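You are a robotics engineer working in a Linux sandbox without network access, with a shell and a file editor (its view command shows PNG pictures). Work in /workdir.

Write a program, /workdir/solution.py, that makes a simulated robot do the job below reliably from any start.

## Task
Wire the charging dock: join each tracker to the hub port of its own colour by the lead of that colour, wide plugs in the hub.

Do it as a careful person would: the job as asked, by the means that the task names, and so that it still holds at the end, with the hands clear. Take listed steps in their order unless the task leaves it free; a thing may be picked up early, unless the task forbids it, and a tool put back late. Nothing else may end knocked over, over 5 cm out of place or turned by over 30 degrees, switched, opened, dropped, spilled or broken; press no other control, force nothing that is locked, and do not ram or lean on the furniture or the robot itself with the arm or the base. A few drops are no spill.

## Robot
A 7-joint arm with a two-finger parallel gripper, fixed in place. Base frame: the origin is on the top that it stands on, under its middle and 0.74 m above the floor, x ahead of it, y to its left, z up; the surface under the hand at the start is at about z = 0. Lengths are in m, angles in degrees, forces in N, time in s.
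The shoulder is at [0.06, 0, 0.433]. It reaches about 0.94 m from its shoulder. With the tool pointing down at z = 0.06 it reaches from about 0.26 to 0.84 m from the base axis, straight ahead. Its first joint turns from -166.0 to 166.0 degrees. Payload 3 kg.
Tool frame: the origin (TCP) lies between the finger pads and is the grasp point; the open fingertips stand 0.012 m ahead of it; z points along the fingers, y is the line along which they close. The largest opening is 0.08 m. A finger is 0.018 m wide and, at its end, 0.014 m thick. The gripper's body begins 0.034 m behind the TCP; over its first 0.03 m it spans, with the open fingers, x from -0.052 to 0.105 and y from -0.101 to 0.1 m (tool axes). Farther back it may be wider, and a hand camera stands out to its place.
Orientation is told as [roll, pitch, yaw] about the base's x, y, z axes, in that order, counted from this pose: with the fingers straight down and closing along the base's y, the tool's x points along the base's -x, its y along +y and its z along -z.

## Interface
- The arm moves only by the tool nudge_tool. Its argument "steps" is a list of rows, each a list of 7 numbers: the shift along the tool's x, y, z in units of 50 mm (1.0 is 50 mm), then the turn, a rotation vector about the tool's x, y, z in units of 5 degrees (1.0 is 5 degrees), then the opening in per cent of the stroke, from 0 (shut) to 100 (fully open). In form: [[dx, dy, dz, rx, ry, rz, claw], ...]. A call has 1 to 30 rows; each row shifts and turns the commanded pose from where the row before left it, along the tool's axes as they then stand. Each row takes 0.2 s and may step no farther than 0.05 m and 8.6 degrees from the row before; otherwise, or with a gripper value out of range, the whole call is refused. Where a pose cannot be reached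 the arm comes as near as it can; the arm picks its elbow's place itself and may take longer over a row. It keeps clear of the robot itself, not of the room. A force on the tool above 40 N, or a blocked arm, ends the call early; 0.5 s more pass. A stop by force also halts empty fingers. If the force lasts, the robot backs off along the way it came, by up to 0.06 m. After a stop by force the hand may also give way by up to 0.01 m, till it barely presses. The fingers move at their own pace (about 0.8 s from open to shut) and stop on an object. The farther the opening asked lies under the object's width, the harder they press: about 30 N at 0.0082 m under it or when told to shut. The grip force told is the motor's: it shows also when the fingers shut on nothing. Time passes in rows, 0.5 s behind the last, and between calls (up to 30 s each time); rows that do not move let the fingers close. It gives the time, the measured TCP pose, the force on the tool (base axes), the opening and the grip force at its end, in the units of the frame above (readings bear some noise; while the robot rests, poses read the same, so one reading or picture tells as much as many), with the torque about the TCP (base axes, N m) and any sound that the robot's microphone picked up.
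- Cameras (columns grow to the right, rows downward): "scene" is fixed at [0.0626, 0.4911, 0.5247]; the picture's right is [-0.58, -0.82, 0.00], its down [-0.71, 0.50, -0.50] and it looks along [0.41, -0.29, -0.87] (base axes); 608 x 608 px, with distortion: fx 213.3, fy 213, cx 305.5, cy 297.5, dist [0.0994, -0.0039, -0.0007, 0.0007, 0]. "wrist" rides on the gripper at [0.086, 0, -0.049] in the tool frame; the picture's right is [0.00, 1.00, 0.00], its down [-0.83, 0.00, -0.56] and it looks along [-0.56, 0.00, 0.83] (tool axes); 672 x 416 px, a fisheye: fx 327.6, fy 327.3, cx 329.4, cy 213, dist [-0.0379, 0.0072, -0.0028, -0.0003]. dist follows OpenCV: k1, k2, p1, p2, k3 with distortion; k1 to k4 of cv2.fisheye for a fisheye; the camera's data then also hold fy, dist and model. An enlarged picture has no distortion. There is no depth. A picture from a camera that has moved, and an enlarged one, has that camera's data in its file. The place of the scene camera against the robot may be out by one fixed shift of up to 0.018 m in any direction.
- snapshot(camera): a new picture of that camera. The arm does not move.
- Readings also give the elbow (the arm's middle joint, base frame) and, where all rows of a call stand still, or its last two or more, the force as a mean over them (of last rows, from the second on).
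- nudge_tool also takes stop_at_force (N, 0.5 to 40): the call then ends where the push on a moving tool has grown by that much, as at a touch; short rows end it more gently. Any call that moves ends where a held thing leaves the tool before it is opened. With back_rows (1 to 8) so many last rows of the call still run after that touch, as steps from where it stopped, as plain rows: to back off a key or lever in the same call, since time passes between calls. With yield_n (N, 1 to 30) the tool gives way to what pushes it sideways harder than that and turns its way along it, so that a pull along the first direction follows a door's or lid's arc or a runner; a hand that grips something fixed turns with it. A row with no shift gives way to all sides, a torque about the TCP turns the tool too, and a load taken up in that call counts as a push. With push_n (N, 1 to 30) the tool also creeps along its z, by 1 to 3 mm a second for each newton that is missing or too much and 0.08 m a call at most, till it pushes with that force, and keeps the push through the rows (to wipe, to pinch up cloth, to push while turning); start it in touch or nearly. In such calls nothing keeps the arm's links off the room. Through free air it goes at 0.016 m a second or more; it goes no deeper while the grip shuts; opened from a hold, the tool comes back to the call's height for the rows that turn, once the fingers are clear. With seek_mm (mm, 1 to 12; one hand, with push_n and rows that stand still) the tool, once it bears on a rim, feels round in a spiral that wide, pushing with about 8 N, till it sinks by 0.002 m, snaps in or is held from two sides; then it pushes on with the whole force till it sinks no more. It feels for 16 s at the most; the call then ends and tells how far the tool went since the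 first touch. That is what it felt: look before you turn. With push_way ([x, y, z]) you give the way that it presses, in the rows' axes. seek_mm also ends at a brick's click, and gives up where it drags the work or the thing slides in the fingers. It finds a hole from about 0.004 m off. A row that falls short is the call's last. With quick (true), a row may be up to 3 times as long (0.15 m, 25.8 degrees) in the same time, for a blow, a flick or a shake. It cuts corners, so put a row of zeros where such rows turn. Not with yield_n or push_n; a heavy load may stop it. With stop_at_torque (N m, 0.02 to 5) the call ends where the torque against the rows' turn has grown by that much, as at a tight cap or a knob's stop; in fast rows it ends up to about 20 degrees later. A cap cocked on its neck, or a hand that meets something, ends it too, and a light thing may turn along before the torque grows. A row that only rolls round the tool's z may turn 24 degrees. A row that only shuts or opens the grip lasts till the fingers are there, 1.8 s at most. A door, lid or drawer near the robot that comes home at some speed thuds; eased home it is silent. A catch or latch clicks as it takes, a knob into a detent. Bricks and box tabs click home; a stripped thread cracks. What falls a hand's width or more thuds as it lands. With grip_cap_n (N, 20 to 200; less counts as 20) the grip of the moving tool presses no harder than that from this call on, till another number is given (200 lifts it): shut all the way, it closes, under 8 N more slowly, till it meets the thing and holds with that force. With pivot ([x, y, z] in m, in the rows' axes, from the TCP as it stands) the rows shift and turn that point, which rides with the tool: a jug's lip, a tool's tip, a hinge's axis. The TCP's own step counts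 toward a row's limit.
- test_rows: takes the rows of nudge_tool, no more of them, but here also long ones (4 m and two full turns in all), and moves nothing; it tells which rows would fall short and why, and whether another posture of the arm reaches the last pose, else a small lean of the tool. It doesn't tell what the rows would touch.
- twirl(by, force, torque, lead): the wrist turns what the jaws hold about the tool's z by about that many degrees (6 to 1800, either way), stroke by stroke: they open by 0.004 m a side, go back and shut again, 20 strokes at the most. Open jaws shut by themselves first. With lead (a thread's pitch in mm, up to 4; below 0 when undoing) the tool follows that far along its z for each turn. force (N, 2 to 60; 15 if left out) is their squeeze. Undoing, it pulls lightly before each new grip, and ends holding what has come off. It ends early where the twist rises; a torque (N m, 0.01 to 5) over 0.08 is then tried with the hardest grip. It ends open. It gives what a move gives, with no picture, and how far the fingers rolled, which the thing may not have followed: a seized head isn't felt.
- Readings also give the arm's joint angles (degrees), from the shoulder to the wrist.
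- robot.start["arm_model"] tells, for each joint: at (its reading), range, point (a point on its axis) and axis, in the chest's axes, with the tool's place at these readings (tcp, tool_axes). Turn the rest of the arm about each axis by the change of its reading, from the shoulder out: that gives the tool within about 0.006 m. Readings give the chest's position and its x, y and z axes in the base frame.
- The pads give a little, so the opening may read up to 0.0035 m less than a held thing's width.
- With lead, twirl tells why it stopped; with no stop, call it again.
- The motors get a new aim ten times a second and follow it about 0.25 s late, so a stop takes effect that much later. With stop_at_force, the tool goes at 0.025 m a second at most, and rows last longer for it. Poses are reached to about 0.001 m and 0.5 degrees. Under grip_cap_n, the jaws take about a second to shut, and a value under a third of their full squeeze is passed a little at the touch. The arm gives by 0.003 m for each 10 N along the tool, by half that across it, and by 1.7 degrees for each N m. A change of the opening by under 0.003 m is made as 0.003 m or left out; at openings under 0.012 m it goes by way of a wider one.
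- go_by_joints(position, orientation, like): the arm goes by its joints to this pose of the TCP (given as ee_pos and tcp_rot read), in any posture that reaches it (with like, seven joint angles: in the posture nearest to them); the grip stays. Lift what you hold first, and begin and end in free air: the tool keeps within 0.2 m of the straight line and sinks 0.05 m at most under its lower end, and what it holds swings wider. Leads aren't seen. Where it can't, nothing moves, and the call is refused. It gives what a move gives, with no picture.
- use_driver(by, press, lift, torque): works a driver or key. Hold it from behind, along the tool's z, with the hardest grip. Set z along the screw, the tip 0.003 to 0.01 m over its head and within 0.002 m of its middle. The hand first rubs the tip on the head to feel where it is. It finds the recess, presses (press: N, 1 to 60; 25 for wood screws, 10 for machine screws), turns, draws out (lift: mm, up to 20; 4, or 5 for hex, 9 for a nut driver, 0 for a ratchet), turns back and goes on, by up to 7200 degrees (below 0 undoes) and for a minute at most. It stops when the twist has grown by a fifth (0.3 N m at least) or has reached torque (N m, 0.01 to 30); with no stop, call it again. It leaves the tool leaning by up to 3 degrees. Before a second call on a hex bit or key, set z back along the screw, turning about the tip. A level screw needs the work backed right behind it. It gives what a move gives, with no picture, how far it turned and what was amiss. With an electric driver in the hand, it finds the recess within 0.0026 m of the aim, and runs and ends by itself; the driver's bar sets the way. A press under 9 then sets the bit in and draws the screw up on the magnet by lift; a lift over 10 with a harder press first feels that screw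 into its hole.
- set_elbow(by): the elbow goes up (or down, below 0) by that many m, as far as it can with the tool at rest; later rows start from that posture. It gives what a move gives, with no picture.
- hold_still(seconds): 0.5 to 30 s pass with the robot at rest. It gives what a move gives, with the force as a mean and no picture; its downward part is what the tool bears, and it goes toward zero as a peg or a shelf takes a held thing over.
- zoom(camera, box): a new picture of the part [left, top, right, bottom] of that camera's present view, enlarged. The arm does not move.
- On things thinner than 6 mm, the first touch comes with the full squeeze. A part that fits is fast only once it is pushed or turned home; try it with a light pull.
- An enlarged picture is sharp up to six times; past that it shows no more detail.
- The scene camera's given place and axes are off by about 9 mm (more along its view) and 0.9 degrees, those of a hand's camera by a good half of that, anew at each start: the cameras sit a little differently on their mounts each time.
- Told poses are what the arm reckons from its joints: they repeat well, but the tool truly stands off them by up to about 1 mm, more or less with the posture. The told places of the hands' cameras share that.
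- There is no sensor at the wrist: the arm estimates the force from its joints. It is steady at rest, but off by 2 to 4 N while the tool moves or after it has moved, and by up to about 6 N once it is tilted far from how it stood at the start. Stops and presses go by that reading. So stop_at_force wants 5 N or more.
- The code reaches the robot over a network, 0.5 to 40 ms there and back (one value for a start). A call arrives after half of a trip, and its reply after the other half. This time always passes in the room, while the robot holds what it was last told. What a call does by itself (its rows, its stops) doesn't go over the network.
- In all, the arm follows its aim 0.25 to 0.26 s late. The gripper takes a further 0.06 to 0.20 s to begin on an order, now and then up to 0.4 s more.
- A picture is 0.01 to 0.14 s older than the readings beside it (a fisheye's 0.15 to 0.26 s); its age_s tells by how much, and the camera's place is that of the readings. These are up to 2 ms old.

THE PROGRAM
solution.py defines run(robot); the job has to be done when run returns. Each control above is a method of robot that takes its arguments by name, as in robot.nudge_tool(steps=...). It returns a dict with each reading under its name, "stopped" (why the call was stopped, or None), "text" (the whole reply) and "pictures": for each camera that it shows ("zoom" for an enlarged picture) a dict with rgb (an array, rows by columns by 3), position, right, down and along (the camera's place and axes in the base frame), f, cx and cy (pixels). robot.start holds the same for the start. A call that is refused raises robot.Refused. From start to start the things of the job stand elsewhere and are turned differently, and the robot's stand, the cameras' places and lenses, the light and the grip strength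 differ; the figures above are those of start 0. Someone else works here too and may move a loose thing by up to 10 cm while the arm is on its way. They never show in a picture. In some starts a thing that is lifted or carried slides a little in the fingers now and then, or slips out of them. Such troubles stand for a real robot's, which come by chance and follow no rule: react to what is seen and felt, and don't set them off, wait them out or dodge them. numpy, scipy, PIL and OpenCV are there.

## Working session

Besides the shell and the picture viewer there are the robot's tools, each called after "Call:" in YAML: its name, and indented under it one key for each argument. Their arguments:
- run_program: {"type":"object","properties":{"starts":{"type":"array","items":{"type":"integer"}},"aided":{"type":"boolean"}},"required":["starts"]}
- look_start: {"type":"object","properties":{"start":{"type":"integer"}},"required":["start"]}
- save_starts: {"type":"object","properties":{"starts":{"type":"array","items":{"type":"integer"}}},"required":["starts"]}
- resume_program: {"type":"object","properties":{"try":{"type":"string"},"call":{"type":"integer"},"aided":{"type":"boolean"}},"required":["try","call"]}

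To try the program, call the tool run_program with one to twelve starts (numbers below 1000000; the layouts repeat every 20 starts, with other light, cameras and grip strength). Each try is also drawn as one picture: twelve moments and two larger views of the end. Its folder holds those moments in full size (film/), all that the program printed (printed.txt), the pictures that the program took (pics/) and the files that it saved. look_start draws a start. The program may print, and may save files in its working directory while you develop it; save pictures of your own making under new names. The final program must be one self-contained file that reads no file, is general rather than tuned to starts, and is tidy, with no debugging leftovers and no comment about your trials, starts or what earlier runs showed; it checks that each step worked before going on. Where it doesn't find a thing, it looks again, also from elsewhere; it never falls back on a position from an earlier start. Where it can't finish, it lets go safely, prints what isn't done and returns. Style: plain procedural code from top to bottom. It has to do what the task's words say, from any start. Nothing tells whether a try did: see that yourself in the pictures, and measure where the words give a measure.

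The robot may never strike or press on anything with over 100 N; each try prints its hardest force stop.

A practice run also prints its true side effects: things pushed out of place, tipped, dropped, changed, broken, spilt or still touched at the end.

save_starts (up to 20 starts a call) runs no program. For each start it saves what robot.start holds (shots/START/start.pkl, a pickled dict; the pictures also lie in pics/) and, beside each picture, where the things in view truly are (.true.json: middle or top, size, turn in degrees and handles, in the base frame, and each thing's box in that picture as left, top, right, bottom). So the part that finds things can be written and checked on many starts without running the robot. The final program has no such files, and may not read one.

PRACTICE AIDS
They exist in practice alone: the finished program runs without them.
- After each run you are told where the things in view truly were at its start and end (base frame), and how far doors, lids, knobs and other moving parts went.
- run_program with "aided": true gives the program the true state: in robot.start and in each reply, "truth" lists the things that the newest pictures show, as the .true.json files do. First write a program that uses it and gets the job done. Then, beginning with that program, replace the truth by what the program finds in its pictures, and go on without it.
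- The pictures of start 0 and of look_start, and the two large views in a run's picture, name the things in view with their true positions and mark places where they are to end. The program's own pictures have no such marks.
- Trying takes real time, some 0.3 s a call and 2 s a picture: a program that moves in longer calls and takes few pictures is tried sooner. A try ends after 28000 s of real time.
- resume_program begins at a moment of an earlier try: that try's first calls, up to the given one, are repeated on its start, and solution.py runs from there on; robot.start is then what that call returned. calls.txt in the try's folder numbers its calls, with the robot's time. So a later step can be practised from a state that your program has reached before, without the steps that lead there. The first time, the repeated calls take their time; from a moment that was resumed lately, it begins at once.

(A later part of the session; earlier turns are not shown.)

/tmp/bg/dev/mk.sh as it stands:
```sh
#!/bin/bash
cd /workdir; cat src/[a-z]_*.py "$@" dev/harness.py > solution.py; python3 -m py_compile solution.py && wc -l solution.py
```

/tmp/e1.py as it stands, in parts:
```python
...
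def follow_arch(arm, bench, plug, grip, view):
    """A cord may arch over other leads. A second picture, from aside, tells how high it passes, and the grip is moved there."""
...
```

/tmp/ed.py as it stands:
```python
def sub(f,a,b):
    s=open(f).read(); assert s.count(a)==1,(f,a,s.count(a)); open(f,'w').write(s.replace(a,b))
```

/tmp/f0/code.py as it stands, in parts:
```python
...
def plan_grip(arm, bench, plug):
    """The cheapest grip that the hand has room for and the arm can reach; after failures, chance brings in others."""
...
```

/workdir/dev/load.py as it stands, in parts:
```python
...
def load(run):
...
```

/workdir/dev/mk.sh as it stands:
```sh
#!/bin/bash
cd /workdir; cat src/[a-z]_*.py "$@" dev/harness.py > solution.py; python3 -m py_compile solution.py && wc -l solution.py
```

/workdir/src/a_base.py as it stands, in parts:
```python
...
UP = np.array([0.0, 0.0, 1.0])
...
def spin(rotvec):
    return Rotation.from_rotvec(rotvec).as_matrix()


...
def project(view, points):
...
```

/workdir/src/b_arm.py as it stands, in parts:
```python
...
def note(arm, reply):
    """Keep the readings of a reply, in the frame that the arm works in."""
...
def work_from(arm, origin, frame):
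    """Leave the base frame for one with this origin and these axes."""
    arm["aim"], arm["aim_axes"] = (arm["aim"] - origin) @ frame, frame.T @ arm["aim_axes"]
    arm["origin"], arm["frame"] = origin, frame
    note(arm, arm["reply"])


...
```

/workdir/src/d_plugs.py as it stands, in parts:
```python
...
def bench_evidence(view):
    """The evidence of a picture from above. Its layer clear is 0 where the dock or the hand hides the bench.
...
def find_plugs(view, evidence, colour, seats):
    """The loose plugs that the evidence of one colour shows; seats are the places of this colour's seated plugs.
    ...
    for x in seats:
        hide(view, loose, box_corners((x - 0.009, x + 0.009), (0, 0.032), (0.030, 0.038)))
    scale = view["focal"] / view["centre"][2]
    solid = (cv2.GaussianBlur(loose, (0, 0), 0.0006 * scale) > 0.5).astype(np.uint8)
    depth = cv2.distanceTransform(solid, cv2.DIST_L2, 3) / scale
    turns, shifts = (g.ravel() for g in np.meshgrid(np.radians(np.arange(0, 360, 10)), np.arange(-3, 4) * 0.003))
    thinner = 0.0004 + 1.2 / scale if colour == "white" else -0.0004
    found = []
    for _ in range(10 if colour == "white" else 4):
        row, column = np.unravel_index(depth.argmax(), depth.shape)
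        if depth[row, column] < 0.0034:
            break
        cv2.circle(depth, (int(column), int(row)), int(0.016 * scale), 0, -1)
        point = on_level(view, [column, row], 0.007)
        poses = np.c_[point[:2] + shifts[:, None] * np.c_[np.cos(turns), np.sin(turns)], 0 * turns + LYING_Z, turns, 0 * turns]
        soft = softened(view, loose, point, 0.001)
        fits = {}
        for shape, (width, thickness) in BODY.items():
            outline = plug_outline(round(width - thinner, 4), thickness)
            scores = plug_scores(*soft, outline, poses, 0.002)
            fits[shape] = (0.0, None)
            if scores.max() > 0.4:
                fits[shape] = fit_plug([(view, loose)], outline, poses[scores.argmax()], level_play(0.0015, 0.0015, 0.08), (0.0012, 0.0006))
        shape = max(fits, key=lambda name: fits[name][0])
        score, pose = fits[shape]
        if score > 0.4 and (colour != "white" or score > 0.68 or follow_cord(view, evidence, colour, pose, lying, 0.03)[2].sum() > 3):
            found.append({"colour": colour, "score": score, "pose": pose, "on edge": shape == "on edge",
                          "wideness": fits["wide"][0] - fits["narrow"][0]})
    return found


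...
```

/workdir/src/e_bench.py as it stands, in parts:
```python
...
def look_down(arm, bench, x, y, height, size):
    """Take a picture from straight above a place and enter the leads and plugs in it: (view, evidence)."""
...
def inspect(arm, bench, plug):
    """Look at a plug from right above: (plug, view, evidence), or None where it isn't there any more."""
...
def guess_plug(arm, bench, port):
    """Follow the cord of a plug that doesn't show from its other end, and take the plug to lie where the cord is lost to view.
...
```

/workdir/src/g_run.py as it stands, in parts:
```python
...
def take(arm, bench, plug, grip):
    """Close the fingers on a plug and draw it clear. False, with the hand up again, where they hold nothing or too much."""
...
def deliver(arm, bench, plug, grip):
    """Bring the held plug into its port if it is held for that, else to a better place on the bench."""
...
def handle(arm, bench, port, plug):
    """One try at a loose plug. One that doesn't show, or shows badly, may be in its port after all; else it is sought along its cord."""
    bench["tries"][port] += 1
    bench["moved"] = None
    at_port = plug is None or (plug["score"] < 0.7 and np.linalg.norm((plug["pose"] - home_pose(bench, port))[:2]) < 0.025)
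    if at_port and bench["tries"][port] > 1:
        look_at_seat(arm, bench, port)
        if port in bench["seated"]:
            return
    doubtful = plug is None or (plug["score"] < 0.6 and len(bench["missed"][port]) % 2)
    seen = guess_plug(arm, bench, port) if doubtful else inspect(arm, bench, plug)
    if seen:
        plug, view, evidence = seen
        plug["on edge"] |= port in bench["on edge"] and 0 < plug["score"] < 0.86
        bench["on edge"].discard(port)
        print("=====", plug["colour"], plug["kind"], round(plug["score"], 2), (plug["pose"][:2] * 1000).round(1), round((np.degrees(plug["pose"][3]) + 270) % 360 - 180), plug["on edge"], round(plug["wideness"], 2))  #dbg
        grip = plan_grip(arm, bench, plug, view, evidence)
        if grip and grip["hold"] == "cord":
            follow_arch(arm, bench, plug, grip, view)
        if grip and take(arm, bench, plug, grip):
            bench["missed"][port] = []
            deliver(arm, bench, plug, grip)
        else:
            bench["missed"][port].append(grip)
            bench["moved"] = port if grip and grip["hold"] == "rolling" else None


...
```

```bash
cd /workdir; grep -v "^  #" runs/025_start161/trace.txt | head -12 | cut -c1-300; cat src/c_dock.py
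```

```text
calibration [ 1.35  2.04 -4.36  6.69 -2.59  4.46 13.99] [375.16 271.02  -0.16  -1.7 ] 0.23 [60, 60, 60, 180, 180]
rims [0.87 0.86 0.86 0.85 0.87 0.17]
calibration [ 1.7   1.56 -2.35  4.21 -4.41  4.55  2.35] [375.16 271.01  -0.1   -1.56] 0.27 [60, 60, 60, 199, 206, 49, 40]
discs [0.118, -0.19, -0.262, 0.19, -0.118] [[0.4, 0.12, -0.83, -1.06, -0.2], [0.06, 0.05, -0.1, -0.21, 0.13], [-0.83, -0.17, 0.4, -0.42, -0.2], [0.04, 0.39, -0.06, -1.14, -0.2], [-1.05, -1.18, -0.45, 0.4, -0.2]]
{('green', 'wide'): -0.058, ('red', 'wide'): -0.029, ('yellow', 'wide'): 0.0, ('white', 'wide'): 0.029, ('blue', 'wide'): 0.058, ('red', 'narrow'): 0.118, ('white', 'narrow'): -0.19, ('green', 'narrow'): -0.262, ('yellow', 'narrow'): 0.19, ('blue', 'narrow'): -0.118}
survey [('rw', 0.89, 232, 52, -7), ('rn', 0.9, 173, 59, -7), ('yw', 0.85, 111, 87, 6), ('yn', 0.73, 52, 80, 7), ('gw', 0.7, -15, 101, 16), ('gn', 0.7, -72, 84, 16), ('bw', 0.7, -121, 63, -21), ('bn', 0.7, -169, 131, -25), ('ww', 0.7, -218, 53, -4), ('wn', 0.7, -278, 57, -4)]
===== green narrow 0.96 [-72.   84.1] 15 False -0.5
grip body at 0 tilt 25 turn 0 roll 0 open 18 run-in 0 out [0. 0.] price 0.05 refused 0
in hand narrow 0.92 [ 0.4  0.   0.  10.7  0. ] 0.91 [ 0.3 -1.5  2.5  9.6 -2.4]
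press True True 0.0115 [3.0, 11.4, -4.9]
seat green narrow 0.79 [ -0.4  -1.9   0.  -12.6   0. ]
===== green wide 0.97 [-17.3  98.2] 54 False 0.28


# ---------------------------------------------------------------- the dock

def colour_patches(view):
    """Compact coloured patches, as if they lay level with the hub's top: (colour, middle, area)."""
    hue, strength = hue_and_strength(balanced(view["rgb"]))
    patches = []
    for colour in HUES:
        mask = near_hue(hue, colour) & (strength > 0.25) & (view["rgb"].max(2) > 50)
        for outline in cv2.findContours(mask.astype(np.uint8), cv2.RETR_EXTERNAL, cv2.CHAIN_APPROX_SIMPLE)[0]:
            if cv2.contourArea(outline) < 12:
                continue
            flat = (on_level(view, outline[:, 0], HUB_TOP)[:, :2] * 1000).astype(np.float32)
            middle, sides, _ = cv2.minAreaRect(flat)
            area = cv2.contourArea(flat)
            if 13 < min(sides) and max(sides) < 52 and area > 0.6 * sides[0] * sides[1]:
                patches.append((colour, np.r_[np.array(middle) / 1000, HUB_TOP], area / 1e6))
    return patches


def find_hub(view):
    """The row of five labels on the hub's top: its middle, its direction and the colours along it."""
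    patches = colour_patches(view)
    labels = [p for p in patches if 0.00022 < p[2] < 0.0008]
    best = None
    for row in itertools.product(*[[p for p in labels if p[0] == colour] for colour in HUES]):
        points = np.array([p[1] for p in row])
        if np.ptp(points, axis=0).max() > 5 * HUB_PITCH:
            continue
        along = np.linalg.svd(points - points.mean(0))[2][0]
        slots = np.round((points @ along - (points @ along).min()) / HUB_PITCH).astype(int)
        if len(set(slots)) < 4 or slots.max() > 4:
            continue
        first = (points - np.outer(slots * HUB_PITCH, along)).mean(0)
        misfit = np.abs(points - first - np.outer(slots * HUB_PITCH, along)).max()
        free = [s for s in range(slots.max() - 4, 5) if s not in slots]
        shades = [sample(view["rgb"], project(view, first + along * s * HUB_PITCH)).min() for s in free]
        slots = np.r_[slots, free[int(np.argmax(shades))]]
        if misfit < 0.006 and (best is None or misfit < best[0]):
            best = (misfit, first + along * slots.mean() * HUB_PITCH, along, [COLOURS[i] for i in np.argsort(slots)])
    if best is None:
        return None
    _, middle, along, order = best
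    # The trackers' discs stand behind the line of the labels, which tells the front from the back.
    out = np.cross(UP, along)
    behind = [(place - middle) @ out for _, place, area in patches
              if area > 0.0009 and 0.09 < abs((place - middle) @ along) < 0.3 and 0.006 < abs((place - middle) @ out) < 0.035]
    if not behind:
        return None
    if np.median(behind) > 0:
        along, order = -along, order[::-1]
    return {"middle": middle, "yaw": np.arctan2(along[1], along[0]), "order": order}


def hub_again(view, hub):
    """The hub's place anew, from three or more labels that agree on how far it stands from the known place. None without them."""
    labels = [((hub["order"].index(colour) - 2) * HUB_PITCH, place) for colour, place, area in colour_patches(view) if area < 0.0009]
    middles = [place - x * heading(hub["yaw"]) for x, place in labels]
    groups = [[label for label, other in zip(labels, middles) if np.linalg.norm(other - middle) < 0.008]
              for middle in middles if np.linalg.norm(middle - hub["middle"]) < 0.05]
    group = max(groups, key=len, default=[])
    if len({x for x, _ in group}) < 3:
        return None
    along, middle = np.polyfit([x for x, _ in group], [place for _, place in group], 1)
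    return dict(hub, middle=middle, yaw=np.arctan2(along[1], along[0]))


def dock_points(pose, local):
    """Points of the dock's frame in the base frame; pose is the hub's front foot and the dock's yaw."""
    return np.asarray(local) @ spin(UP * pose[3]).T + pose[:3]


def rim_corners(x, kind):
    w, h = np.array(RIMS[kind]) / 2
    return [[x - w, 0, PORT_Z - h], [x + w, 0, PORT_Z - h], [x + w, 0, PORT_Z + h], [x - w, 0, PORT_Z + h]]


def hub_outlines():
    """The rectangles printed on the hub, as (corners, is a thin line, lies on the top)."""
    outlines = []
    for x in np.arange(-2, 3) * HUB_PITCH:
        a, b = x - LABEL_WIDTH / 2, x + LABEL_WIDTH / 2
        (y0, y1), (z0, z1) = TOP_LABEL_Y, FRONT_LABEL_Z
        outlines.append(([[a, y0, HUB_TOP], [b, y0, HUB_TOP], [b, y1, HUB_TOP], [a, y1, HUB_TOP]], False, True))
        outlines.append(([[a, 0, z0], [b, 0, z0], [b, 0, z1], [a, 0, z1]], False, False))
        outlines.append((rim_corners(x, "wide"), True, False))
    return outlines


def outline_marks(view, pose, outlines, reach):
    """Where the rectangles' sides show, within reach pixels: (points on the dock, pixels, normals)."""
    corners = np.array([o[0] for o in outlines])
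    sides = np.roll(corners, -1, 1) - corners
    local = (corners[:, :, None] + sides[:, :, None] * np.array([[0.25], [0.5], [0.75]])).reshape(-1, 3)
    thin, on_top = (np.repeat([o[i] for o in outlines], 12) for i in (1, 2))
    pixels = project(view, dock_points(pose, local))
    along = unit(project(view, dock_points(pose, local + np.repeat(sides.reshape(-1, 3), 3, 0) * 0.01)) - pixels)
    outward = pixels - project(view, dock_points(pose, np.repeat(corners.mean(1), 12, 0)))
    normals = along[:, ::-1] * [1, -1]
    half = (outward * normals).sum(1)
    normals *= np.sign(half)[:, None]
    steps = np.arange(-reach - 1, reach + 1.1, 0.25)
    probes = pixels[:, None, None] + normals[:, None, None] * steps[:, None, None] \
        + along[:, None, None] * np.arange(-2, 3)[:, None]
    shade = sample(cv2.GaussianBlur(view["rgb"].max(2).astype(np.float32), (0, 0), 0.8), probes).mean(2)
    score = np.where(thin[:, None], 4 * shade[:, 4:-4] - 2 * (shade[:, 8:] + shade[:, :-8]), shade[:, :-8] - shade[:, 8:])
    steps, peak = steps[4:-4], score.argmax(1)
    weights = np.maximum(score - 0.6 * score.max(1)[:, None], 0) * (np.abs(steps - steps[peak][:, None]) < 2)
    found = pixels + normals * ((weights * steps).sum(1) / (weights.sum(1) + 1e-9))[:, None]
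    facing = unit(view["centre"] - dock_points(pose, local)) @ heading(pose[3] + np.pi / 2)
    good = (score.max(1) > 8) & (peak > 0) & (peak < len(steps) - 1) & in_picture(view, pixels, 8) \
        & (on_top | (facing > 0.4)) & (np.abs(half) > 2)
    return local[good], found[good], normals[good]


def fit_mount(views, marks, mount, pose):
    """The camera's mount and the dock's pose that agree best with the marks of all views."""
    def misfit(x):
        parts = [((project(mounted(view, x[:7]), dock_points(x[7:], local)) - found) * normals).sum(1)
                 for view, (local, found, normals) in zip(views, marks)]
        return np.concatenate(parts + [x[:7] / 0.01])
    fit = least_squares(misfit, np.r_[mount, pose], loss="soft_l1", f_scale=0.5, x_scale=0.001, max_nfev=25)
    return fit.x[:7], fit.x[7:], np.median(np.abs(fit.fun))


def rim_offset(view, pose, x, kind):
    """How well a port's rim shows near its place on the face, and how far it stands off that place."""
    grid = np.stack(np.meshgrid(np.arange(-60, 61), np.arange(-45, 46)), -1) * 0.0002
    local = np.stack([x + grid[..., 0], 0 * grid[..., 0], PORT_Z + grid[..., 1]], -1)
    pixels = project(view, dock_points(pose, local))
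    if not in_picture(view, pixels).all():
        return 0.0, np.zeros(3)
    face = sample(view["rgb"].min(2).astype(np.float32), pixels)
    w, h = np.array(RIMS[kind]) / 2
    edge = np.maximum(np.abs(grid[..., 0]) - w, np.abs(grid[..., 1]) - h)[15:-15, 15:-15]
    score = cv2.matchTemplate(face - cv2.GaussianBlur(face, (0, 0), 8),
                              np.exp(-(edge / 0.0005) ** 2).astype(np.float32), cv2.TM_CCOEFF_NORMED)
    row, column = ndimage.center_of_mass(np.maximum(score - 0.8 * score.max(), 0) + 1e-9)
    return float(score.max()), np.array([column - 15, 0, row - 15]) * 0.0002


def disc_colours(view, pose, x):
    """How much the disc of the tracker at x looks like each colour, by its front part, which the plate never hides."""
    front = np.array([[x + a, b, HUB_TOP] for a in np.linspace(-0.006, 0.006, 9) for b in np.linspace(-0.016, -0.012, 5)])
    shade = sample(balanced(view["rgb"]), project(view, dock_points(pose, front))).mean(0)
    hue, strength = (layer[0, 0] for layer in hue_and_strength(shade[None, None]))
    return [min(strength, 0.4) * (2 * np.cos(np.radians(hue - own)) - 1) for own in HUES.values()] + [0.2 - min(strength, 0.4)]


def most_colourful(views):
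    """The place within the arm's reach round which the pictures show most of all the leads' colours."""
    places = np.stack(np.meshgrid(*2 * [np.arange(-200, 201) * 0.004], 0.03), -1)[:, :, 0]
    shown = np.zeros((len(HUES), *places.shape[:2]), np.float32)
    for view in views:
        hue, strength = hue_and_strength(balanced(view["rgb"]))
        pixels = project(view, places)
        seen = in_picture(view, pixels) & (unit(places - view["centre"]) @ view["axes"][:, 2] > 0.45)
        shown += [sample(np.float32(near_hue(hue, colour) & (strength > 0.4)), pixels) * seen for colour in HUES]
    scores = np.prod([np.minimum(cv2.GaussianBlur(layer, (0, 0), 20), 0.03) + 1e-4 for layer in shown], 0)
    reach = np.linalg.norm(places, axis=-1)
    return places.reshape(-1, 3)[np.argmax(scores * (reach > 0.35) * (reach < 0.62))]


def search_hub(arm, afresh):
    """The hub as the first pictures show it, else, or when asked afresh, from above the coloured things and round them."""
    views = [make_view(arm["robot"].start["pictures"][camera]) for camera in ("wrist", "scene")]
    hub = None if afresh else find_hub(views[0]) or find_hub(views[1])
    for count in range(7):
        if hub:
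            break
        place = most_colourful(views)
        way = heading(np.arctan2(place[1], place[0]) - 2.4)
        camera_to(arm, above(place, 0.35) + 0.03 * min(count, 3) * heading(2.4 * count), way, 34)
        views.append(look(arm))
        hub = find_hub(views[-1]) or find_hub(look(arm, 416))
    return hub


def measure_dock(arm, hub):
    """Calibrate the hand's camera on the hub, take up the dock's frame and give each port's x. None where that fails."""
    views, marks = [], []
    for turn, slant, aside in ((-0.7, 30, 0), (0, -15, 0), (0.7, 35, 0), (0, 45, -0.06), (0, 45, 0.06)):
        way = heading(hub["yaw"] - np.pi / 2 + turn)
        back = UP * np.cos(np.radians(slant)) - way * np.sin(np.radians(slant))
        camera_to(arm, hub["middle"] + heading(hub["yaw"]) * aside + 0.19 * back, way, max(14, slant + 16))
        view = look(arm, 400 if aside else 340, (330, 150))
        seen = hub_again(view, hub)
        if seen:
            hub = seen
            local = np.array([[x * HUB_PITCH, np.mean(TOP_LABEL_Y), HUB_TOP] for x in (-2, 0, 2)])
            pose = np.r_[hub["middle"] - dock_points(np.r_[0, 0, 0, hub["yaw"]], local[1]), hub["yaw"]]
            views.append(view)
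            marks.append((np.repeat(local, 2, 0), np.repeat(project(view, dock_points(pose, local)), 2, 0),
                          np.tile(np.eye(2), (3, 1))))
    if len(views) < 4:
        return None
    outlines = hub_outlines()
    mount, pose, error = fit_mount(views, marks, np.zeros(7), pose)
    for reach, chosen in ((10, outlines[::3]), (7, outlines[::3]), (5, outlines[::3]), (3, outlines), (2, outlines)):
        marks = [outline_marks(mounted(view, mount), pose, chosen, reach) for view in views]
        mount, pose, error = fit_mount(views, marks, mount, pose)
    print("calibration", np.round(mount * 1000, 2), np.round(pose * 1000, 2), round(error, 2), [len(m[0]) for m in marks])  #dbg
    way = heading(pose[3] - np.pi / 2)
    for x in (0.2, -0.2):
        camera_to(arm, dock_points(pose, [x, 0.12, 0.185]), way, 58)
        views.append(look(arm, 360, (330, 150)))
    places = [side * (FIRST_TRACKER + k * TRACKER_PITCH) for side in (-1, 1) for k in range(3)]
    scores = [rim_offset(mounted(views[-2 if x > 0 else -1], mount), pose, x, "narrow")[0] for x in places]
    print("rims", np.round(scores, 2))  #dbg
    if error > 0.7 or sorted(scores)[-5] < 0.4:
        return None
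    places = [places[i] for i in np.argsort(scores)[-5:]]
    outlines += [(rim_corners(x, "narrow"), True, False) for x in places]
    for reach in (4, 3, 2):
        marks = [outline_marks(mounted(view, mount), pose, outlines, reach) for view in views]
        mount, pose, error = fit_mount(views, marks, mount, pose)
    print("calibration", np.round(mount * 1000, 2), np.round(pose * 1000, 2), round(error, 2), [len(m[0]) for m in marks])  #dbg
    matches = np.array([disc_colours(mounted(views[-2 if x > 0 else -1], mount), pose, x) for x in places])
    trackers, colours = linear_sum_assignment(-matches)
    print("discs", places, matches.round(2).tolist())  #dbg
    if matches[trackers, colours].min() < -0.1:
        return None
    ports = {(colour, "wide"): (k - 2) * HUB_PITCH for k, colour in enumerate(hub["order"])}
    ports.update({(COLOURS[colour], "narrow"): places[tracker] for tracker, colour in zip(trackers, colours)})
    arm["mount"] = mount
    work_from(arm, pose[:3], spin(UP * pose[3]))
    return ports
```

```bash
cd /workdir; cat > dev/y2.py <<'EOF'

PORTS={('green','wide'):-0.058,('red','wide'):-0.029,('yellow','wide'):0,('white','wide'):0.029,('blue','wide'):0.058,('green','narrow'):-0.262,('white','narrow'):-0.19,('blue','narrow'):-0.118,('red','narrow'):0.118,('yellow','narrow'):0.19}
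CAL=([1.7,1.56,-2.35,4.21,-4.41,4.55,2.35],[375.16,271.01,-0.1,-1.56]); LOOSE_PORTS=[('white','wide')]
def find_ports(arm):
    m,p=(np.array(a)/1000 for a in CAL); arm['mount']=m; work_from(arm,p[:3],spin(UP*p[3])); return PORTS
_first_look=first_look
def first_look(arm,ports):
    bench=_first_look(arm,ports); bench['seated']=set(ports)-set(LOOSE_PORTS); bench['limits']={p:0.018*(p not in LOOSE_PORTS) for p in ports}; bench['plugs']=[]; bench['overlaps']=set()
    return bench
EOF
cat > dev/y3.py <<'EOF'
def run(robot):
    arm = {"robot": robot, "mount": np.zeros(7), "opening": 0.026, "origin": np.zeros(3), "frame": np.eye(3), "popped": False, "snapped": False}
    note(arm, robot.start); ports=find_ports(arm); bench=first_look(arm,ports)
    for k,(x,y,h) in enumerate([(0.023,0.154,0.21),(0.048,0.154,0.21),(0.09,0.154,0.21),(-0.02,0.154,0.21),(0.023,0.10,0.21),(0.023,0.19,0.21),(0.023,0.154,0.27),(-0.02,0.14,0.27),(0.09,0.14,0.27)]):
        bench['plugs']=[]
        view,ev=look_down(arm,bench,x,y,h,330)
        print(k,x,y,h,[(p['kind'],round(p['score'],2),p['on edge'],(p['pose'][:2]*1000).round()) for p in bench['plugs']])
        import pickle; pickle.dump(view,open('v%d.pkl'%k,'wb'))
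EOF
dev/mk.sh dev/y2.py dev/y3.py
```

```text
1685 solution.py
```

Call:
resume_program:
  try: "025_start161"
  call: 279
  aided: true

```text
start 161: the program ran to its end; ended at 481 s after 24 calls; force stops 0; side effects: none; picture: runs/026_start161/film.png
truly, at the start (base frame, m): red lead middle [0.59, 0.426, 0.002]; wide red plug middle [0.608, 0.323, 0.005], turned 173.0 degrees; narrow red plug middle [0.548, 0.332, 0.005], turned 173.0 degrees; yellow lead middle [0.445, 0.454, 0.002]; wide yellow plug middle [0.486, 0.358, 0.005], turned -174.0 degrees; narrow yellow plug middle [0.427, 0.353, 0.005], turned -174.0 degrees; green lead middle [0.304, 0.458, 0.003]; wide green plug middle [0.361, 0.371, 0.005], turned -164.0 degrees; narrow green plug middle [0.303, 0.356, 0.005], turned -165.0 degrees; blue lead middle [0.281, 0.451, 0.004]; wide blue plug middle [0.255, 0.334, 0.005], turned 159.0 degrees; narrow blue plug middle [0.207, 0.402, 0.005], turned 155.0 degrees; white lead middle [0.133, 0.425, 0.002]; wide white plug middle [0.157, 0.324, 0.005], turned 177.0 degrees; narrow white plug middle [0.098, 0.329, 0.005], turned 177.0 degrees; cooler middle [-0.058, 0.443, 0.053], turned 180.0 degrees
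truly, at the end (base frame, m): red lead middle [0.42, 0.363, 0.021]; wide red plug middle [0.346, 0.284, 0.034], turned 180.0 degrees; narrow red plug middle [0.493, 0.286, 0.034], turned -179.0 degrees; yellow lead middle [0.471, 0.354, 0.02]; wide yellow plug middle [0.376, 0.285, 0.034], turned 178.0 degrees; narrow yellow plug middle [0.565, 0.286, 0.034], turned -179.0 degrees; green lead middle [0.226, 0.367, 0.017]; wide green plug middle [0.317, 0.285, 0.033], turned 179.0 degrees; narrow green plug middle [0.114, 0.286, 0.034], turned 177.0 degrees; blue lead middle [0.339, 0.372, 0.02]; wide blue plug middle [0.433, 0.285, 0.033], turned 0.0 degrees; narrow blue plug middle [0.258, 0.286, 0.033], turned 178.0 degrees; white lead middle [0.28, 0.383, 0.022]; wide white plug middle [0.428, 0.424, 0.011], turned 2.0 degrees; narrow white plug middle [0.185, 0.286, 0.034], turned 179.0 degrees
real s 33 cpu 10.0
```

```bash
cd /workdir; grep -v "^  #" runs/026_start161/trace.txt | cut -c1-200; ls runs/026_start161; cat > /tmp/v.py <<'EOF'
import pickle,sys,cv2,numpy as np,glob
sys.path.insert(0,'/workdir')
src=''.join(open(f).read() for f in sorted(glob.glob('/workdir/src/[a-z]_*.py')))
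exec(src)
tiles=[]
for k in (0,1,2,3,6,7):
    v=pickle.load(open('/workdir/runs/026_start161/v%d.pkl'%k,'rb')); ev=bench_evidence(v)
    c=project(v,np.array([0.045,0.153,0.011])).astype(int); r=int(0.04*v['focal']/v['centre'][2])
    def crop(a): return cv2.resize(cv2.getRectSubPix(a,(2*r,2*r),tuple(map(float,c))),(300,300))
    tiles.append(np.vstack([crop(v['rgb'])[...,::-1],cv2.cvtColor((crop(ev['white']*ev['clear'])*255).astype(np.uint8),cv2.COLOR_GRAY2BGR),cv2.cvtColor((crop(ev['cords']['white'].astype(np.float32))*255).astype(np.uint8),cv2.COLOR_GRAY2BGR)]))
cv2.imwrite('/tmp/m.png',np.hstack(tiles))
EOF
python3 /tmp/v.py
```

```text
survey [('rw', 0.49, -27, 17, 4), ('rn', 0.47, 134, 18, 3), ('yw', 0.49, 189, 17, 3), ('yn', 0.46, 2, 17, -11), ('gw', 0.47, -61, 18, -1), ('gn', 0.47, -261, 19, 0), ('bw', 0.44, 67, 18, 3), ('bn', 0.
0 0.023 0.154 0.21 []
1 0.048 0.154 0.21 []
2 0.09 0.154 0.21 [('wide', 0.71, True, array([ 53., 153.]))]
3 -0.02 0.154 0.21 []
4 0.023 0.1 0.21 []
5 0.023 0.19 0.21 []
6 0.023 0.154 0.27 []
7 -0.02 0.14 0.27 []
8 0.09 0.14 0.27 [('wide', 0.65, False, array([ 52., 154.]))]
calls.txt
film
film.png
log.pkl
pics
printed.txt
solution.py
trace.txt
v0.pkl
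v1.pkl
v2.pkl
v3.pkl
v4.pkl
v5.pkl
v6.pkl
v7.pkl
v8.pkl
```

View /tmp/m.png

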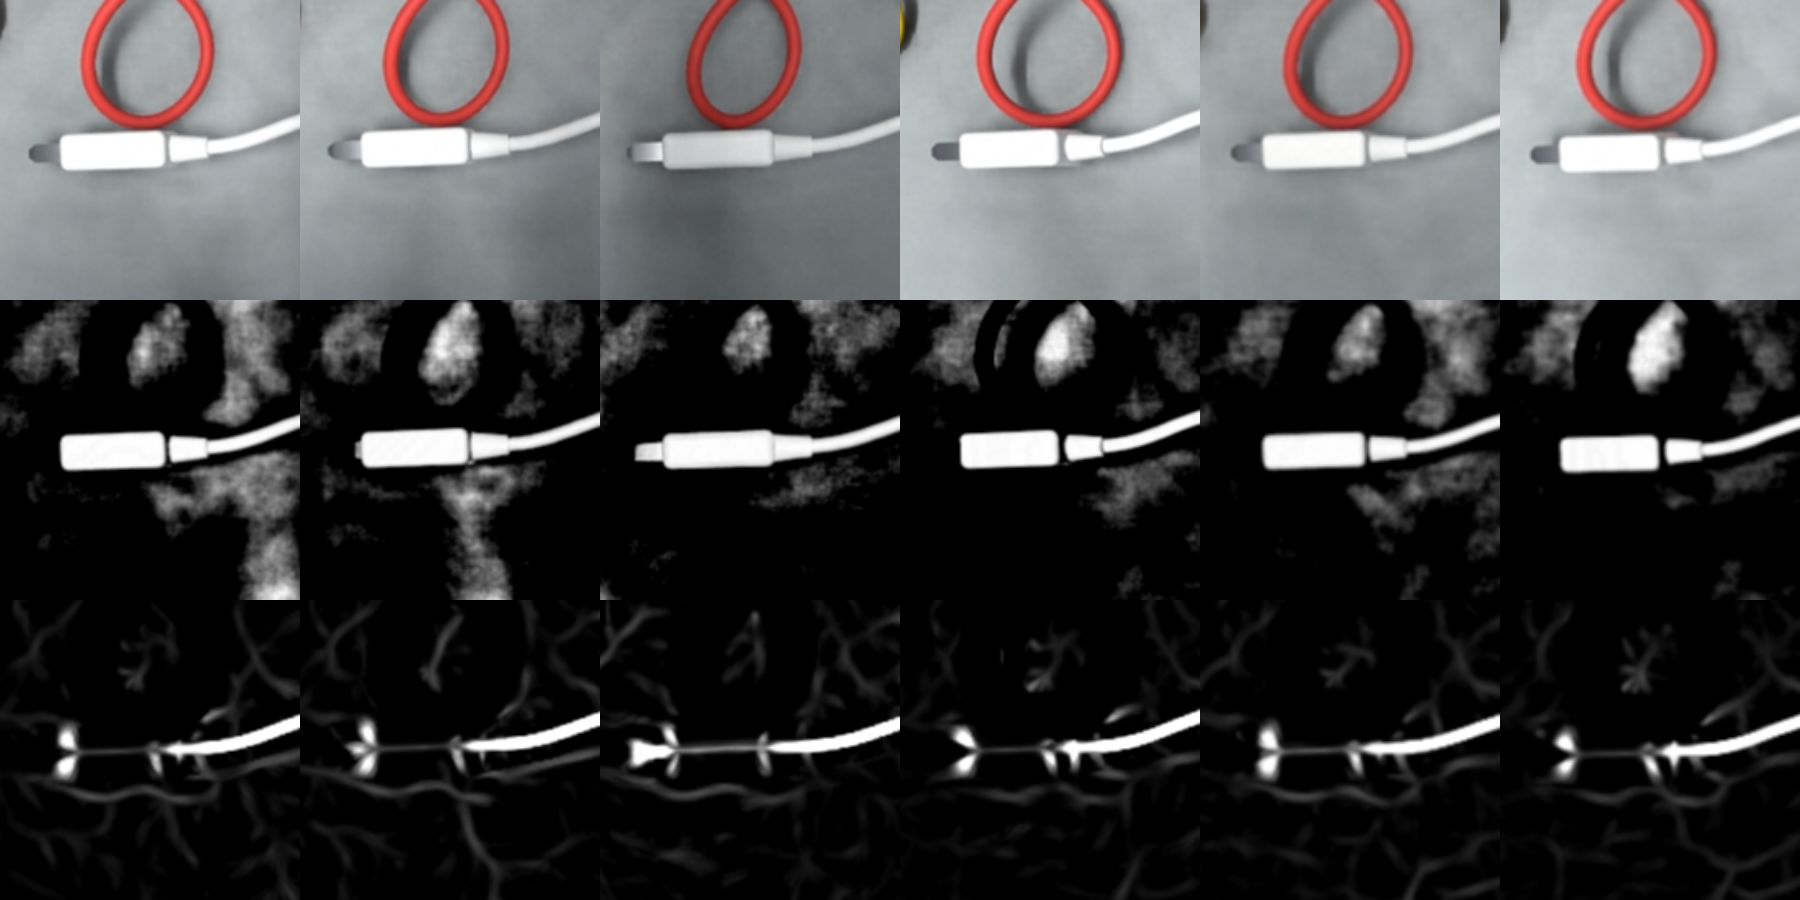

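```bash
cd /workdir; cat > /tmp/v2.py <<'EOF'
import pickle,sys,cv2,numpy as np,glob
src=''.join(open(f).read() for f in sorted(glob.glob('/workdir/src/[a-z]_*.py')))
src=src.replace('        score, pose = fits[shape]\n','        score, pose = fits[shape]; print("  cand",(point[:2]*1000).round(),round(float(d0)*1000,1),{k:round(v[0],2) for k,v in fits.items()})\n').replace("        cv2.circle(depth,","        d0=depth[row,column]; cv2.circle(depth,").replace('range(10 if colour','range(40 if colour')
exec(src)
tiles=[]
for k in (0,2,6):
    v=pickle.load(open('/workdir/runs/026_start161/v%d.pkl'%k,'rb')); ev=bench_evidence(v)
    print(k,find_plugs(v,ev,'white',[-0.19]))
    tiles.append(np.vstack([cv2.resize(v['rgb'],(600,600))[...,::-1],cv2.cvtColor(cv2.resize((ev['white']*ev['clear']*255).astype(np.uint8),(600,600)),cv2.COLOR_GRAY2BGR)]))
cv2.imwrite('/tmp/m.png',np.hstack(tiles))
EOF
python3 /tmp/v2.py
```

```text
  cand [44. 92.] 8.3 {'wide': 0.32, 'narrow': 0.38, 'on edge': 0.3}
  cand [-46.  34.] 8.2 {'wide': 0.34, 'narrow': 0.47, 'on edge': 0.47}
  cand [36. 53.] 8.1 {'wide': 0.33, 'narrow': 0.37, 'on edge': 0.4}
  cand [ 23. 110.] 7.4 {'wide': 0.33, 'narrow': 0.31, 'on edge': 0.31}
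  cand [-13.  47.] 7.4 {'wide': 0.39, 'narrow': 0.37, 'on edge': 0.31}
  cand [ 75. 103.] 7.2 {'wide': 0.37, 'narrow': 0.35, 'on edge': 0.32}
  cand [-19.  13.] 6.6 {'wide': 0.37, 'narrow': 0.57, 'on edge': 0.4}
  cand [-16.  32.] 6.5 {'wide': 0.3, 'narrow': 0.51, 'on edge': 0.35}
  cand [-47.  16.] 6.2 {'wide': 0.35, 'narrow': 0.49, 'on edge': 0.47}
  cand [ 14. 192.] 5.3 {'wide': 0.0, 'narrow': 0.29, 'on edge': 0.0}
  cand [-0. 94.] 4.9 {'wide': 0.0, 'narrow': 0.0, 'on edge': 0.0}
  cand [20. 78.] 4.7 {'wide': 0.0, 'narrow': 0.36, 'on edge': 0.39}
  cand [ 54. 153.] 4.5 {'wide': 0.42, 'narrow': 0.72, 'on edge': 0.92}
  cand [-5. 62.] 4.1 {'wide': 0.0, 'narrow': 0.28, 'on edge': 0.33}
0 [{'colour': 'white', 'score': 0.9154806440159975, 'pose': array([0.05543925, 0.15293844, 0.0045    , 0.03225188, 0.        ]), 'on edge': True, 'wideness': -0.2930315257135518}]
  cand [44. 93.] 9.5 {'wide': 0.41, 'narrow': 0.35, 'on edge': 0.43}
  cand [-15.  43.] 7.6 {'wide': 0.35, 'narrow': 0.34, 'on edge': 0.4}
  cand [ 78. 104.] 7.4 {'wide': 0.0, 'narrow': 0.27, 'on edge': 0.0}
  cand [19. 78.] 6.6 {'wide': 0.36, 'narrow': 0.44, 'on edge': 0.4}
  cand [-18.  28.] 5.7 {'wide': 0.33, 'narrow': 0.33, 'on edge': 0.38}
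  cand [ 25. 109.] 5.3 {'wide': 0.0, 'narrow': 0.0, 'on edge': 0.0}
  cand [ 50. 152.] 4.5 {'wide': 0.24, 'narrow': 0.58, 'on edge': 0.71}
  cand [98. 88.] 3.9 {'wide': 0.0, 'narrow': 0.0, 'on edge': 0.0}
2 [{'colour': 'white', 'score': 0.7134251508560582, 'pose': array([0.05270795, 0.15251218, 0.0045    , 0.02646959, 0.        ]), 'on edge': True, 'wideness': -0.34007068811957275}]
  cand [43. 92.] 8.8 {'wide': 0.43, 'narrow': 0.35, 'on edge': 0.32}
  cand [-14.  46.] 8.4 {'wide': 0.39, 'narrow': 0.32, 'on edge': 0.26}
  cand [197.  11.] 7.4 {'wide': 0.35, 'narrow': 0.42, 'on edge': 0.44}
  cand [-47.  32.] 7.4 {'wide': 0.3, 'narrow': 0.45, 'on edge': 0.33}
  cand [-17.  32.] 6.8 {'wide': 0.31, 'narrow': 0.5, 'on edge': 0.34}
  cand [36. 54.] 6.8 {'wide': 0.0, 'narrow': 0.0, 'on edge': 0.0}
  cand [-19.  15.] 6.3 {'wide': 0.36, 'narrow': 0.54, 'on edge': 0.46}
  cand [-47.  17.] 5.5 {'wide': 0.34, 'narrow': 0.45, 'on edge': 0.5}
  cand [23. 80.] 5.3 {'wide': 0.0, 'narrow': 0.38, 'on edge': 0.48}
  cand [ 21. 112.] 5.1 {'wide': 0.24, 'narrow': 0.0, 'on edge': 0.0}
  cand [ 51. 153.] 4.7 {'wide': 0.43, 'narrow': 0.71, 'on edge': 0.89}
  cand [-8. 60.] 4.6 {'wide': 0.26, 'narrow': 0.36, 'on edge': 0.37}
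  cand [-46.  46.] 4.3 {'wide': 0.32, 'narrow': 0.36, 'on edge': 0.27}
  cand [ 4. 69.] 4.3 {'wide': 0.0, 'narrow': 0.26, 'on edge': 0.45}
  cand [ 74. 103.] 3.8 {'wide': 0.0, 'narrow': 0.0, 'on edge': 0.0}
  cand [-3. 94.] 3.7 {'wide': 0.0, 'narrow': 0.0, 'on edge': 0.0}
6 [{'colour': 'white', 'score': 0.890660725531797, 'pose': array([0.05504953, 0.15302532, 0.0045    , 0.03504464, 0.        ]), 'on edge': True, 'wideness': -0.28311786767666214}]
```

View /tmp/m.png

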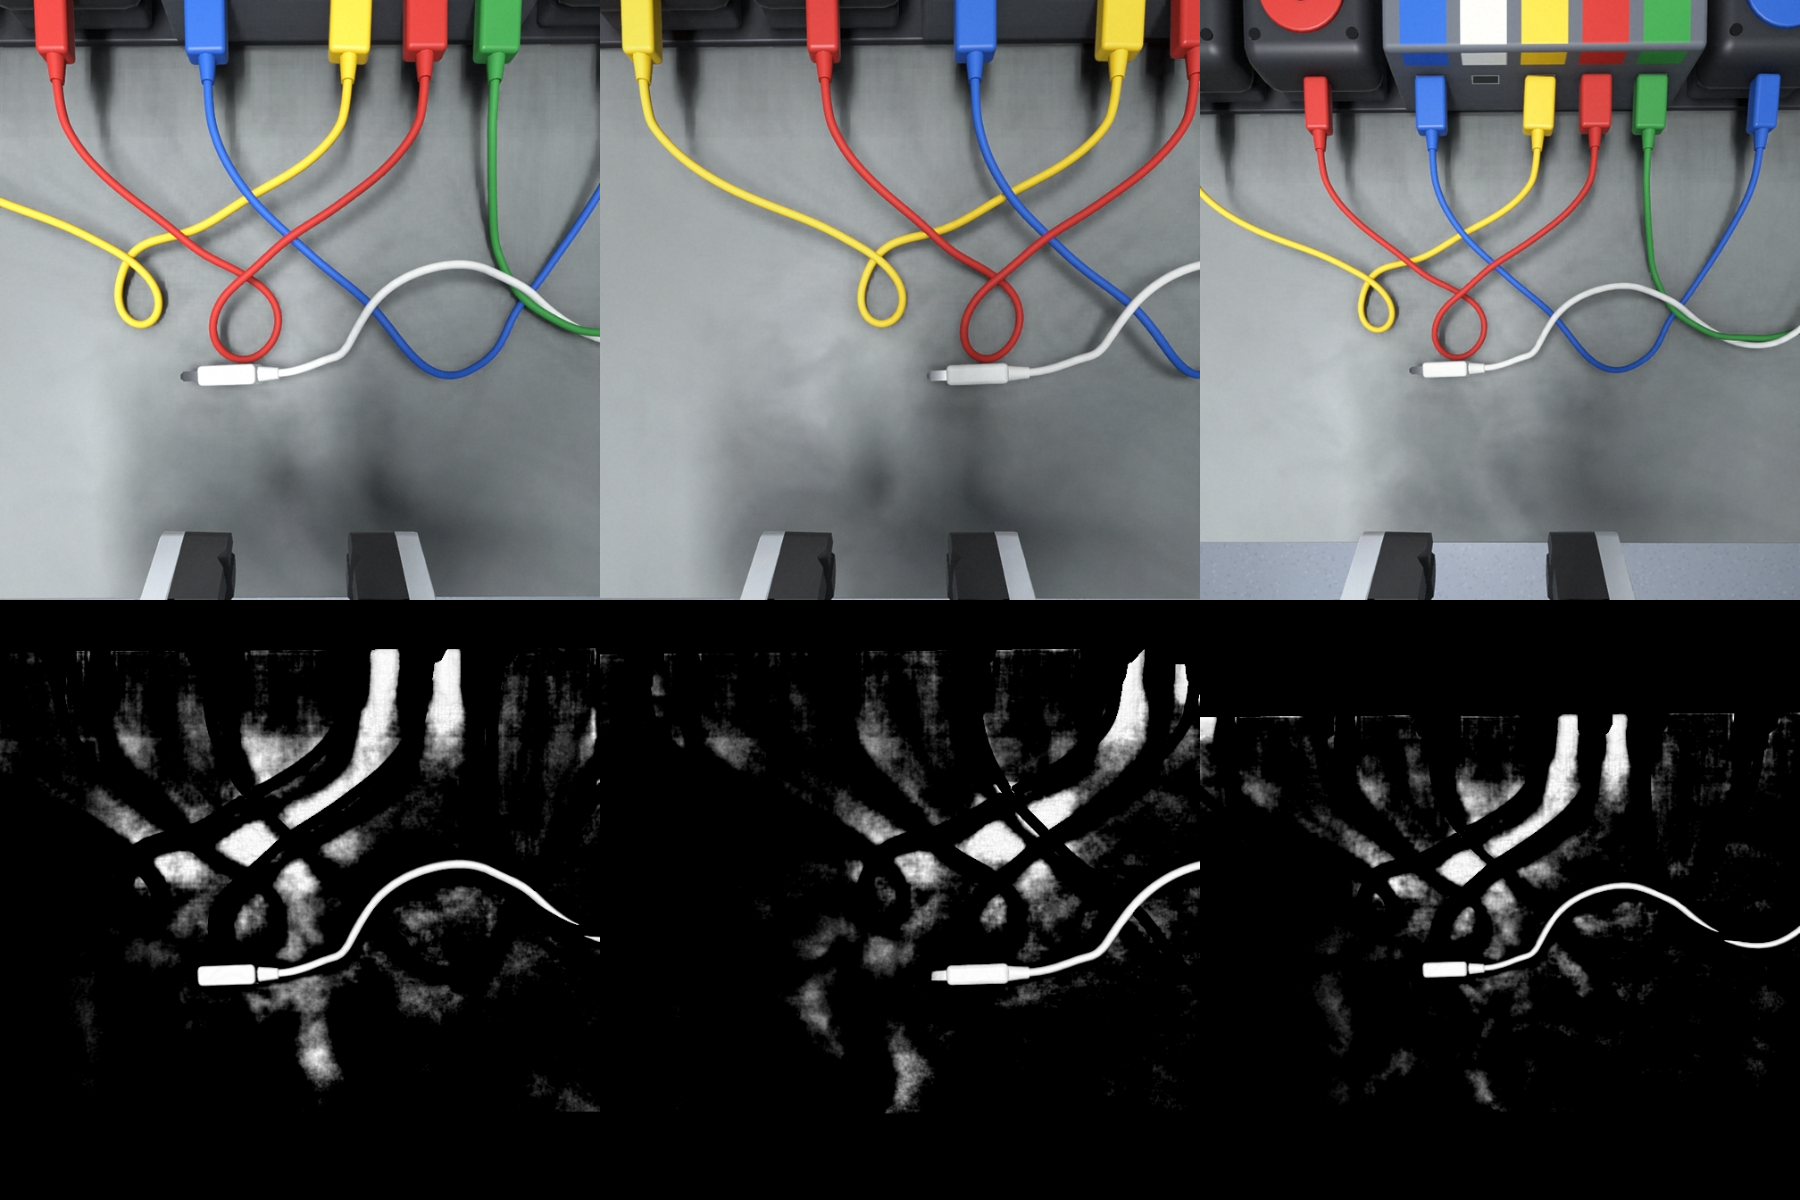

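```bash
cd /workdir; cat > /tmp/e.py <<'EOF'
exec(open('/tmp/ed.py').read())
sub('src/d_plugs.py','for _ in range(10 if colour == "white" else 4):','for _ in range(30 if colour == "white" else 5):')
sub('src/g_run.py','''    doubtful = plug is None or (plug["score"] < 0.6 and len(bench["missed"][port]) % 2)
    seen = guess_plug(arm, bench, port) if doubtful else inspect(arm, bench, plug)
    if seen:
        plug, view, evidence = seen
        plug["on edge"] |= port in bench["on edge"] and 0 < plug["score"] < 0.86
        bench["on edge"].discard(port)
        print("=====", plug["colour"], plug["kind"], round(plug["score"], 2), (plug["pose"][:2] * 1000).round(1), round((np.degrees(plug["pose"][3]) + 270) % 360 - 180), plug["on edge"], round(plug["wideness"], 2))  #dbg
        grip = plan_grip(arm, bench, plug, view, evidence)
        if grip and grip["hold"] == "cord":
            follow_arch(arm, bench, plug, grip, view)
        if grip and take(arm, bench, plug, grip):
            bench["missed"][port] = []
            deliver(arm, bench, plug, grip)
        else:
            bench["missed"][port].append(grip)
            bench["moved"] = port if grip and grip["hold"] == "rolling" else None
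''','''    missed = bench["missed"][port]
    doubtful = plug is None or (len(missed) % 2 and (plug["score"] < 0.6 or missed[-2:] == [None, None]))
    seen = guess_plug(arm, bench, port) if doubtful else inspect(arm, bench, plug)
    if not seen:
        missed.append(None)
        return
    plug, view, evidence = seen
    plug["on edge"] |= port in bench["on edge"] and 0 < plug["score"] < 0.86
    bench["on edge"].discard(port)
    print("=====", plug["colour"], plug["kind"], round(plug["score"], 2), (plug["pose"][:2] * 1000).round(1), round((np.degrees(plug["pose"][3]) + 270) % 360 - 180), plug["on edge"], round(plug["wideness"], 2))  #dbg
    grip = plan_grip(arm, bench, plug, view, evidence)
    if grip and grip["hold"] == "cord":
        follow_arch(arm, bench, plug, grip, view)
    if grip and take(arm, bench, plug, grip):
        missed.clear()
        deliver(arm, bench, plug, grip)
    else:
        missed.append(grip)
        bench["moved"] = port if grip and grip["hold"] == "rolling" else None
''')
EOF
python3 /tmp/e.py; grep -n '"missed"' src/*.py | cut -c1-190
```

```text
src/f_grip.py:236:        grip["price"] += sum(likeness(grip, old) for old in bench["missed"][port] if old)
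src/g_run.py:273:            bench["limits"][port_of(plug)], bench["missed"][port_of(plug)] = 0.0, []
src/g_run.py:289:        bench["missed"][port_of(plug)].append(grip)
src/g_run.py:305:    missed = bench["missed"][port]
src/g_run.py:343:    droop = 0.008 * (len(bench["missed"][port]) % 3)
src/g_run.py:348:        bench["missed"][port] = []
src/g_run.py:359:        bench["missed"][port].append(grip)
src/g_run.py:377:             "missed": {port: [] for port in ports}, "map": {colour: np.zeros(MAP_SHAPE, np.float32) for colour in COLOURS}}
```

```bash
cd /workdir; dev/mk.sh dev/y2.py
```

```text
1680 solution.py
```

Call:
resume_program:
  try: "025_start161"
  call: 279
  aided: true

```text
start 161: the program ran to its end; ended at 978 s after 307 calls; force stops 0; side effects: none; picture: runs/027_start161/film.png
truly, at the start (base frame, m): red lead middle [0.59, 0.426, 0.002]; wide red plug middle [0.608, 0.323, 0.005], turned 173.0 degrees; narrow red plug middle [0.548, 0.332, 0.005], turned 173.0 degrees; yellow lead middle [0.445, 0.454, 0.002]; wide yellow plug middle [0.486, 0.358, 0.005], turned -174.0 degrees; narrow yellow plug middle [0.427, 0.353, 0.005], turned -174.0 degrees; green lead middle [0.304, 0.458, 0.003]; wide green plug middle [0.361, 0.371, 0.005], turned -164.0 degrees; narrow green plug middle [0.303, 0.356, 0.005], turned -165.0 degrees; blue lead middle [0.281, 0.451, 0.004]; wide blue plug middle [0.255, 0.334, 0.005], turned 159.0 degrees; narrow blue plug middle [0.207, 0.402, 0.005], turned 155.0 degrees; white lead middle [0.133, 0.425, 0.002]; wide white plug middle [0.157, 0.324, 0.005], turned 177.0 degrees; narrow white plug middle [0.098, 0.329, 0.005], turned 177.0 degrees; cooler middle [-0.058,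 0.443, 0.053], turned 180.0 degrees
truly, at the end (base frame, m): red lead middle [0.418, 0.364, 0.019]; wide red plug middle [0.346, 0.285, 0.033], turned 179.0 degrees; narrow red plug middle [0.492, 0.286, 0.034], turned -179.0 degrees; yellow lead middle [0.471, 0.354, 0.02]; wide yellow plug middle [0.376, 0.285, 0.034], turned 177.0 degrees; narrow yellow plug middle [0.565, 0.286, 0.034], turned -179.0 degrees; green lead middle [0.226, 0.365, 0.018]; wide green plug middle [0.317, 0.285, 0.033], turned 179.0 degrees; narrow green plug middle [0.114, 0.286, 0.034], turned 176.0 degrees; blue lead middle [0.339, 0.371, 0.018]; wide blue plug middle [0.433, 0.285, 0.034], turned 1.0 degrees; narrow blue plug middle [0.258, 0.286, 0.033], turned 178.0 degrees; white lead middle [0.259, 0.371, 0.022]; wide white plug middle [0.338, 0.369, 0.011], turned -91.0 degrees; narrow white plug middle [0.185, 0.286, 0.034], turned -179.0 degrees; cooler middle [-0.058, 0.443, 0.053], turned 180.0 degrees
Not done: these plugs are not in their ports: wide white
real s 951 cpu 60.9
```

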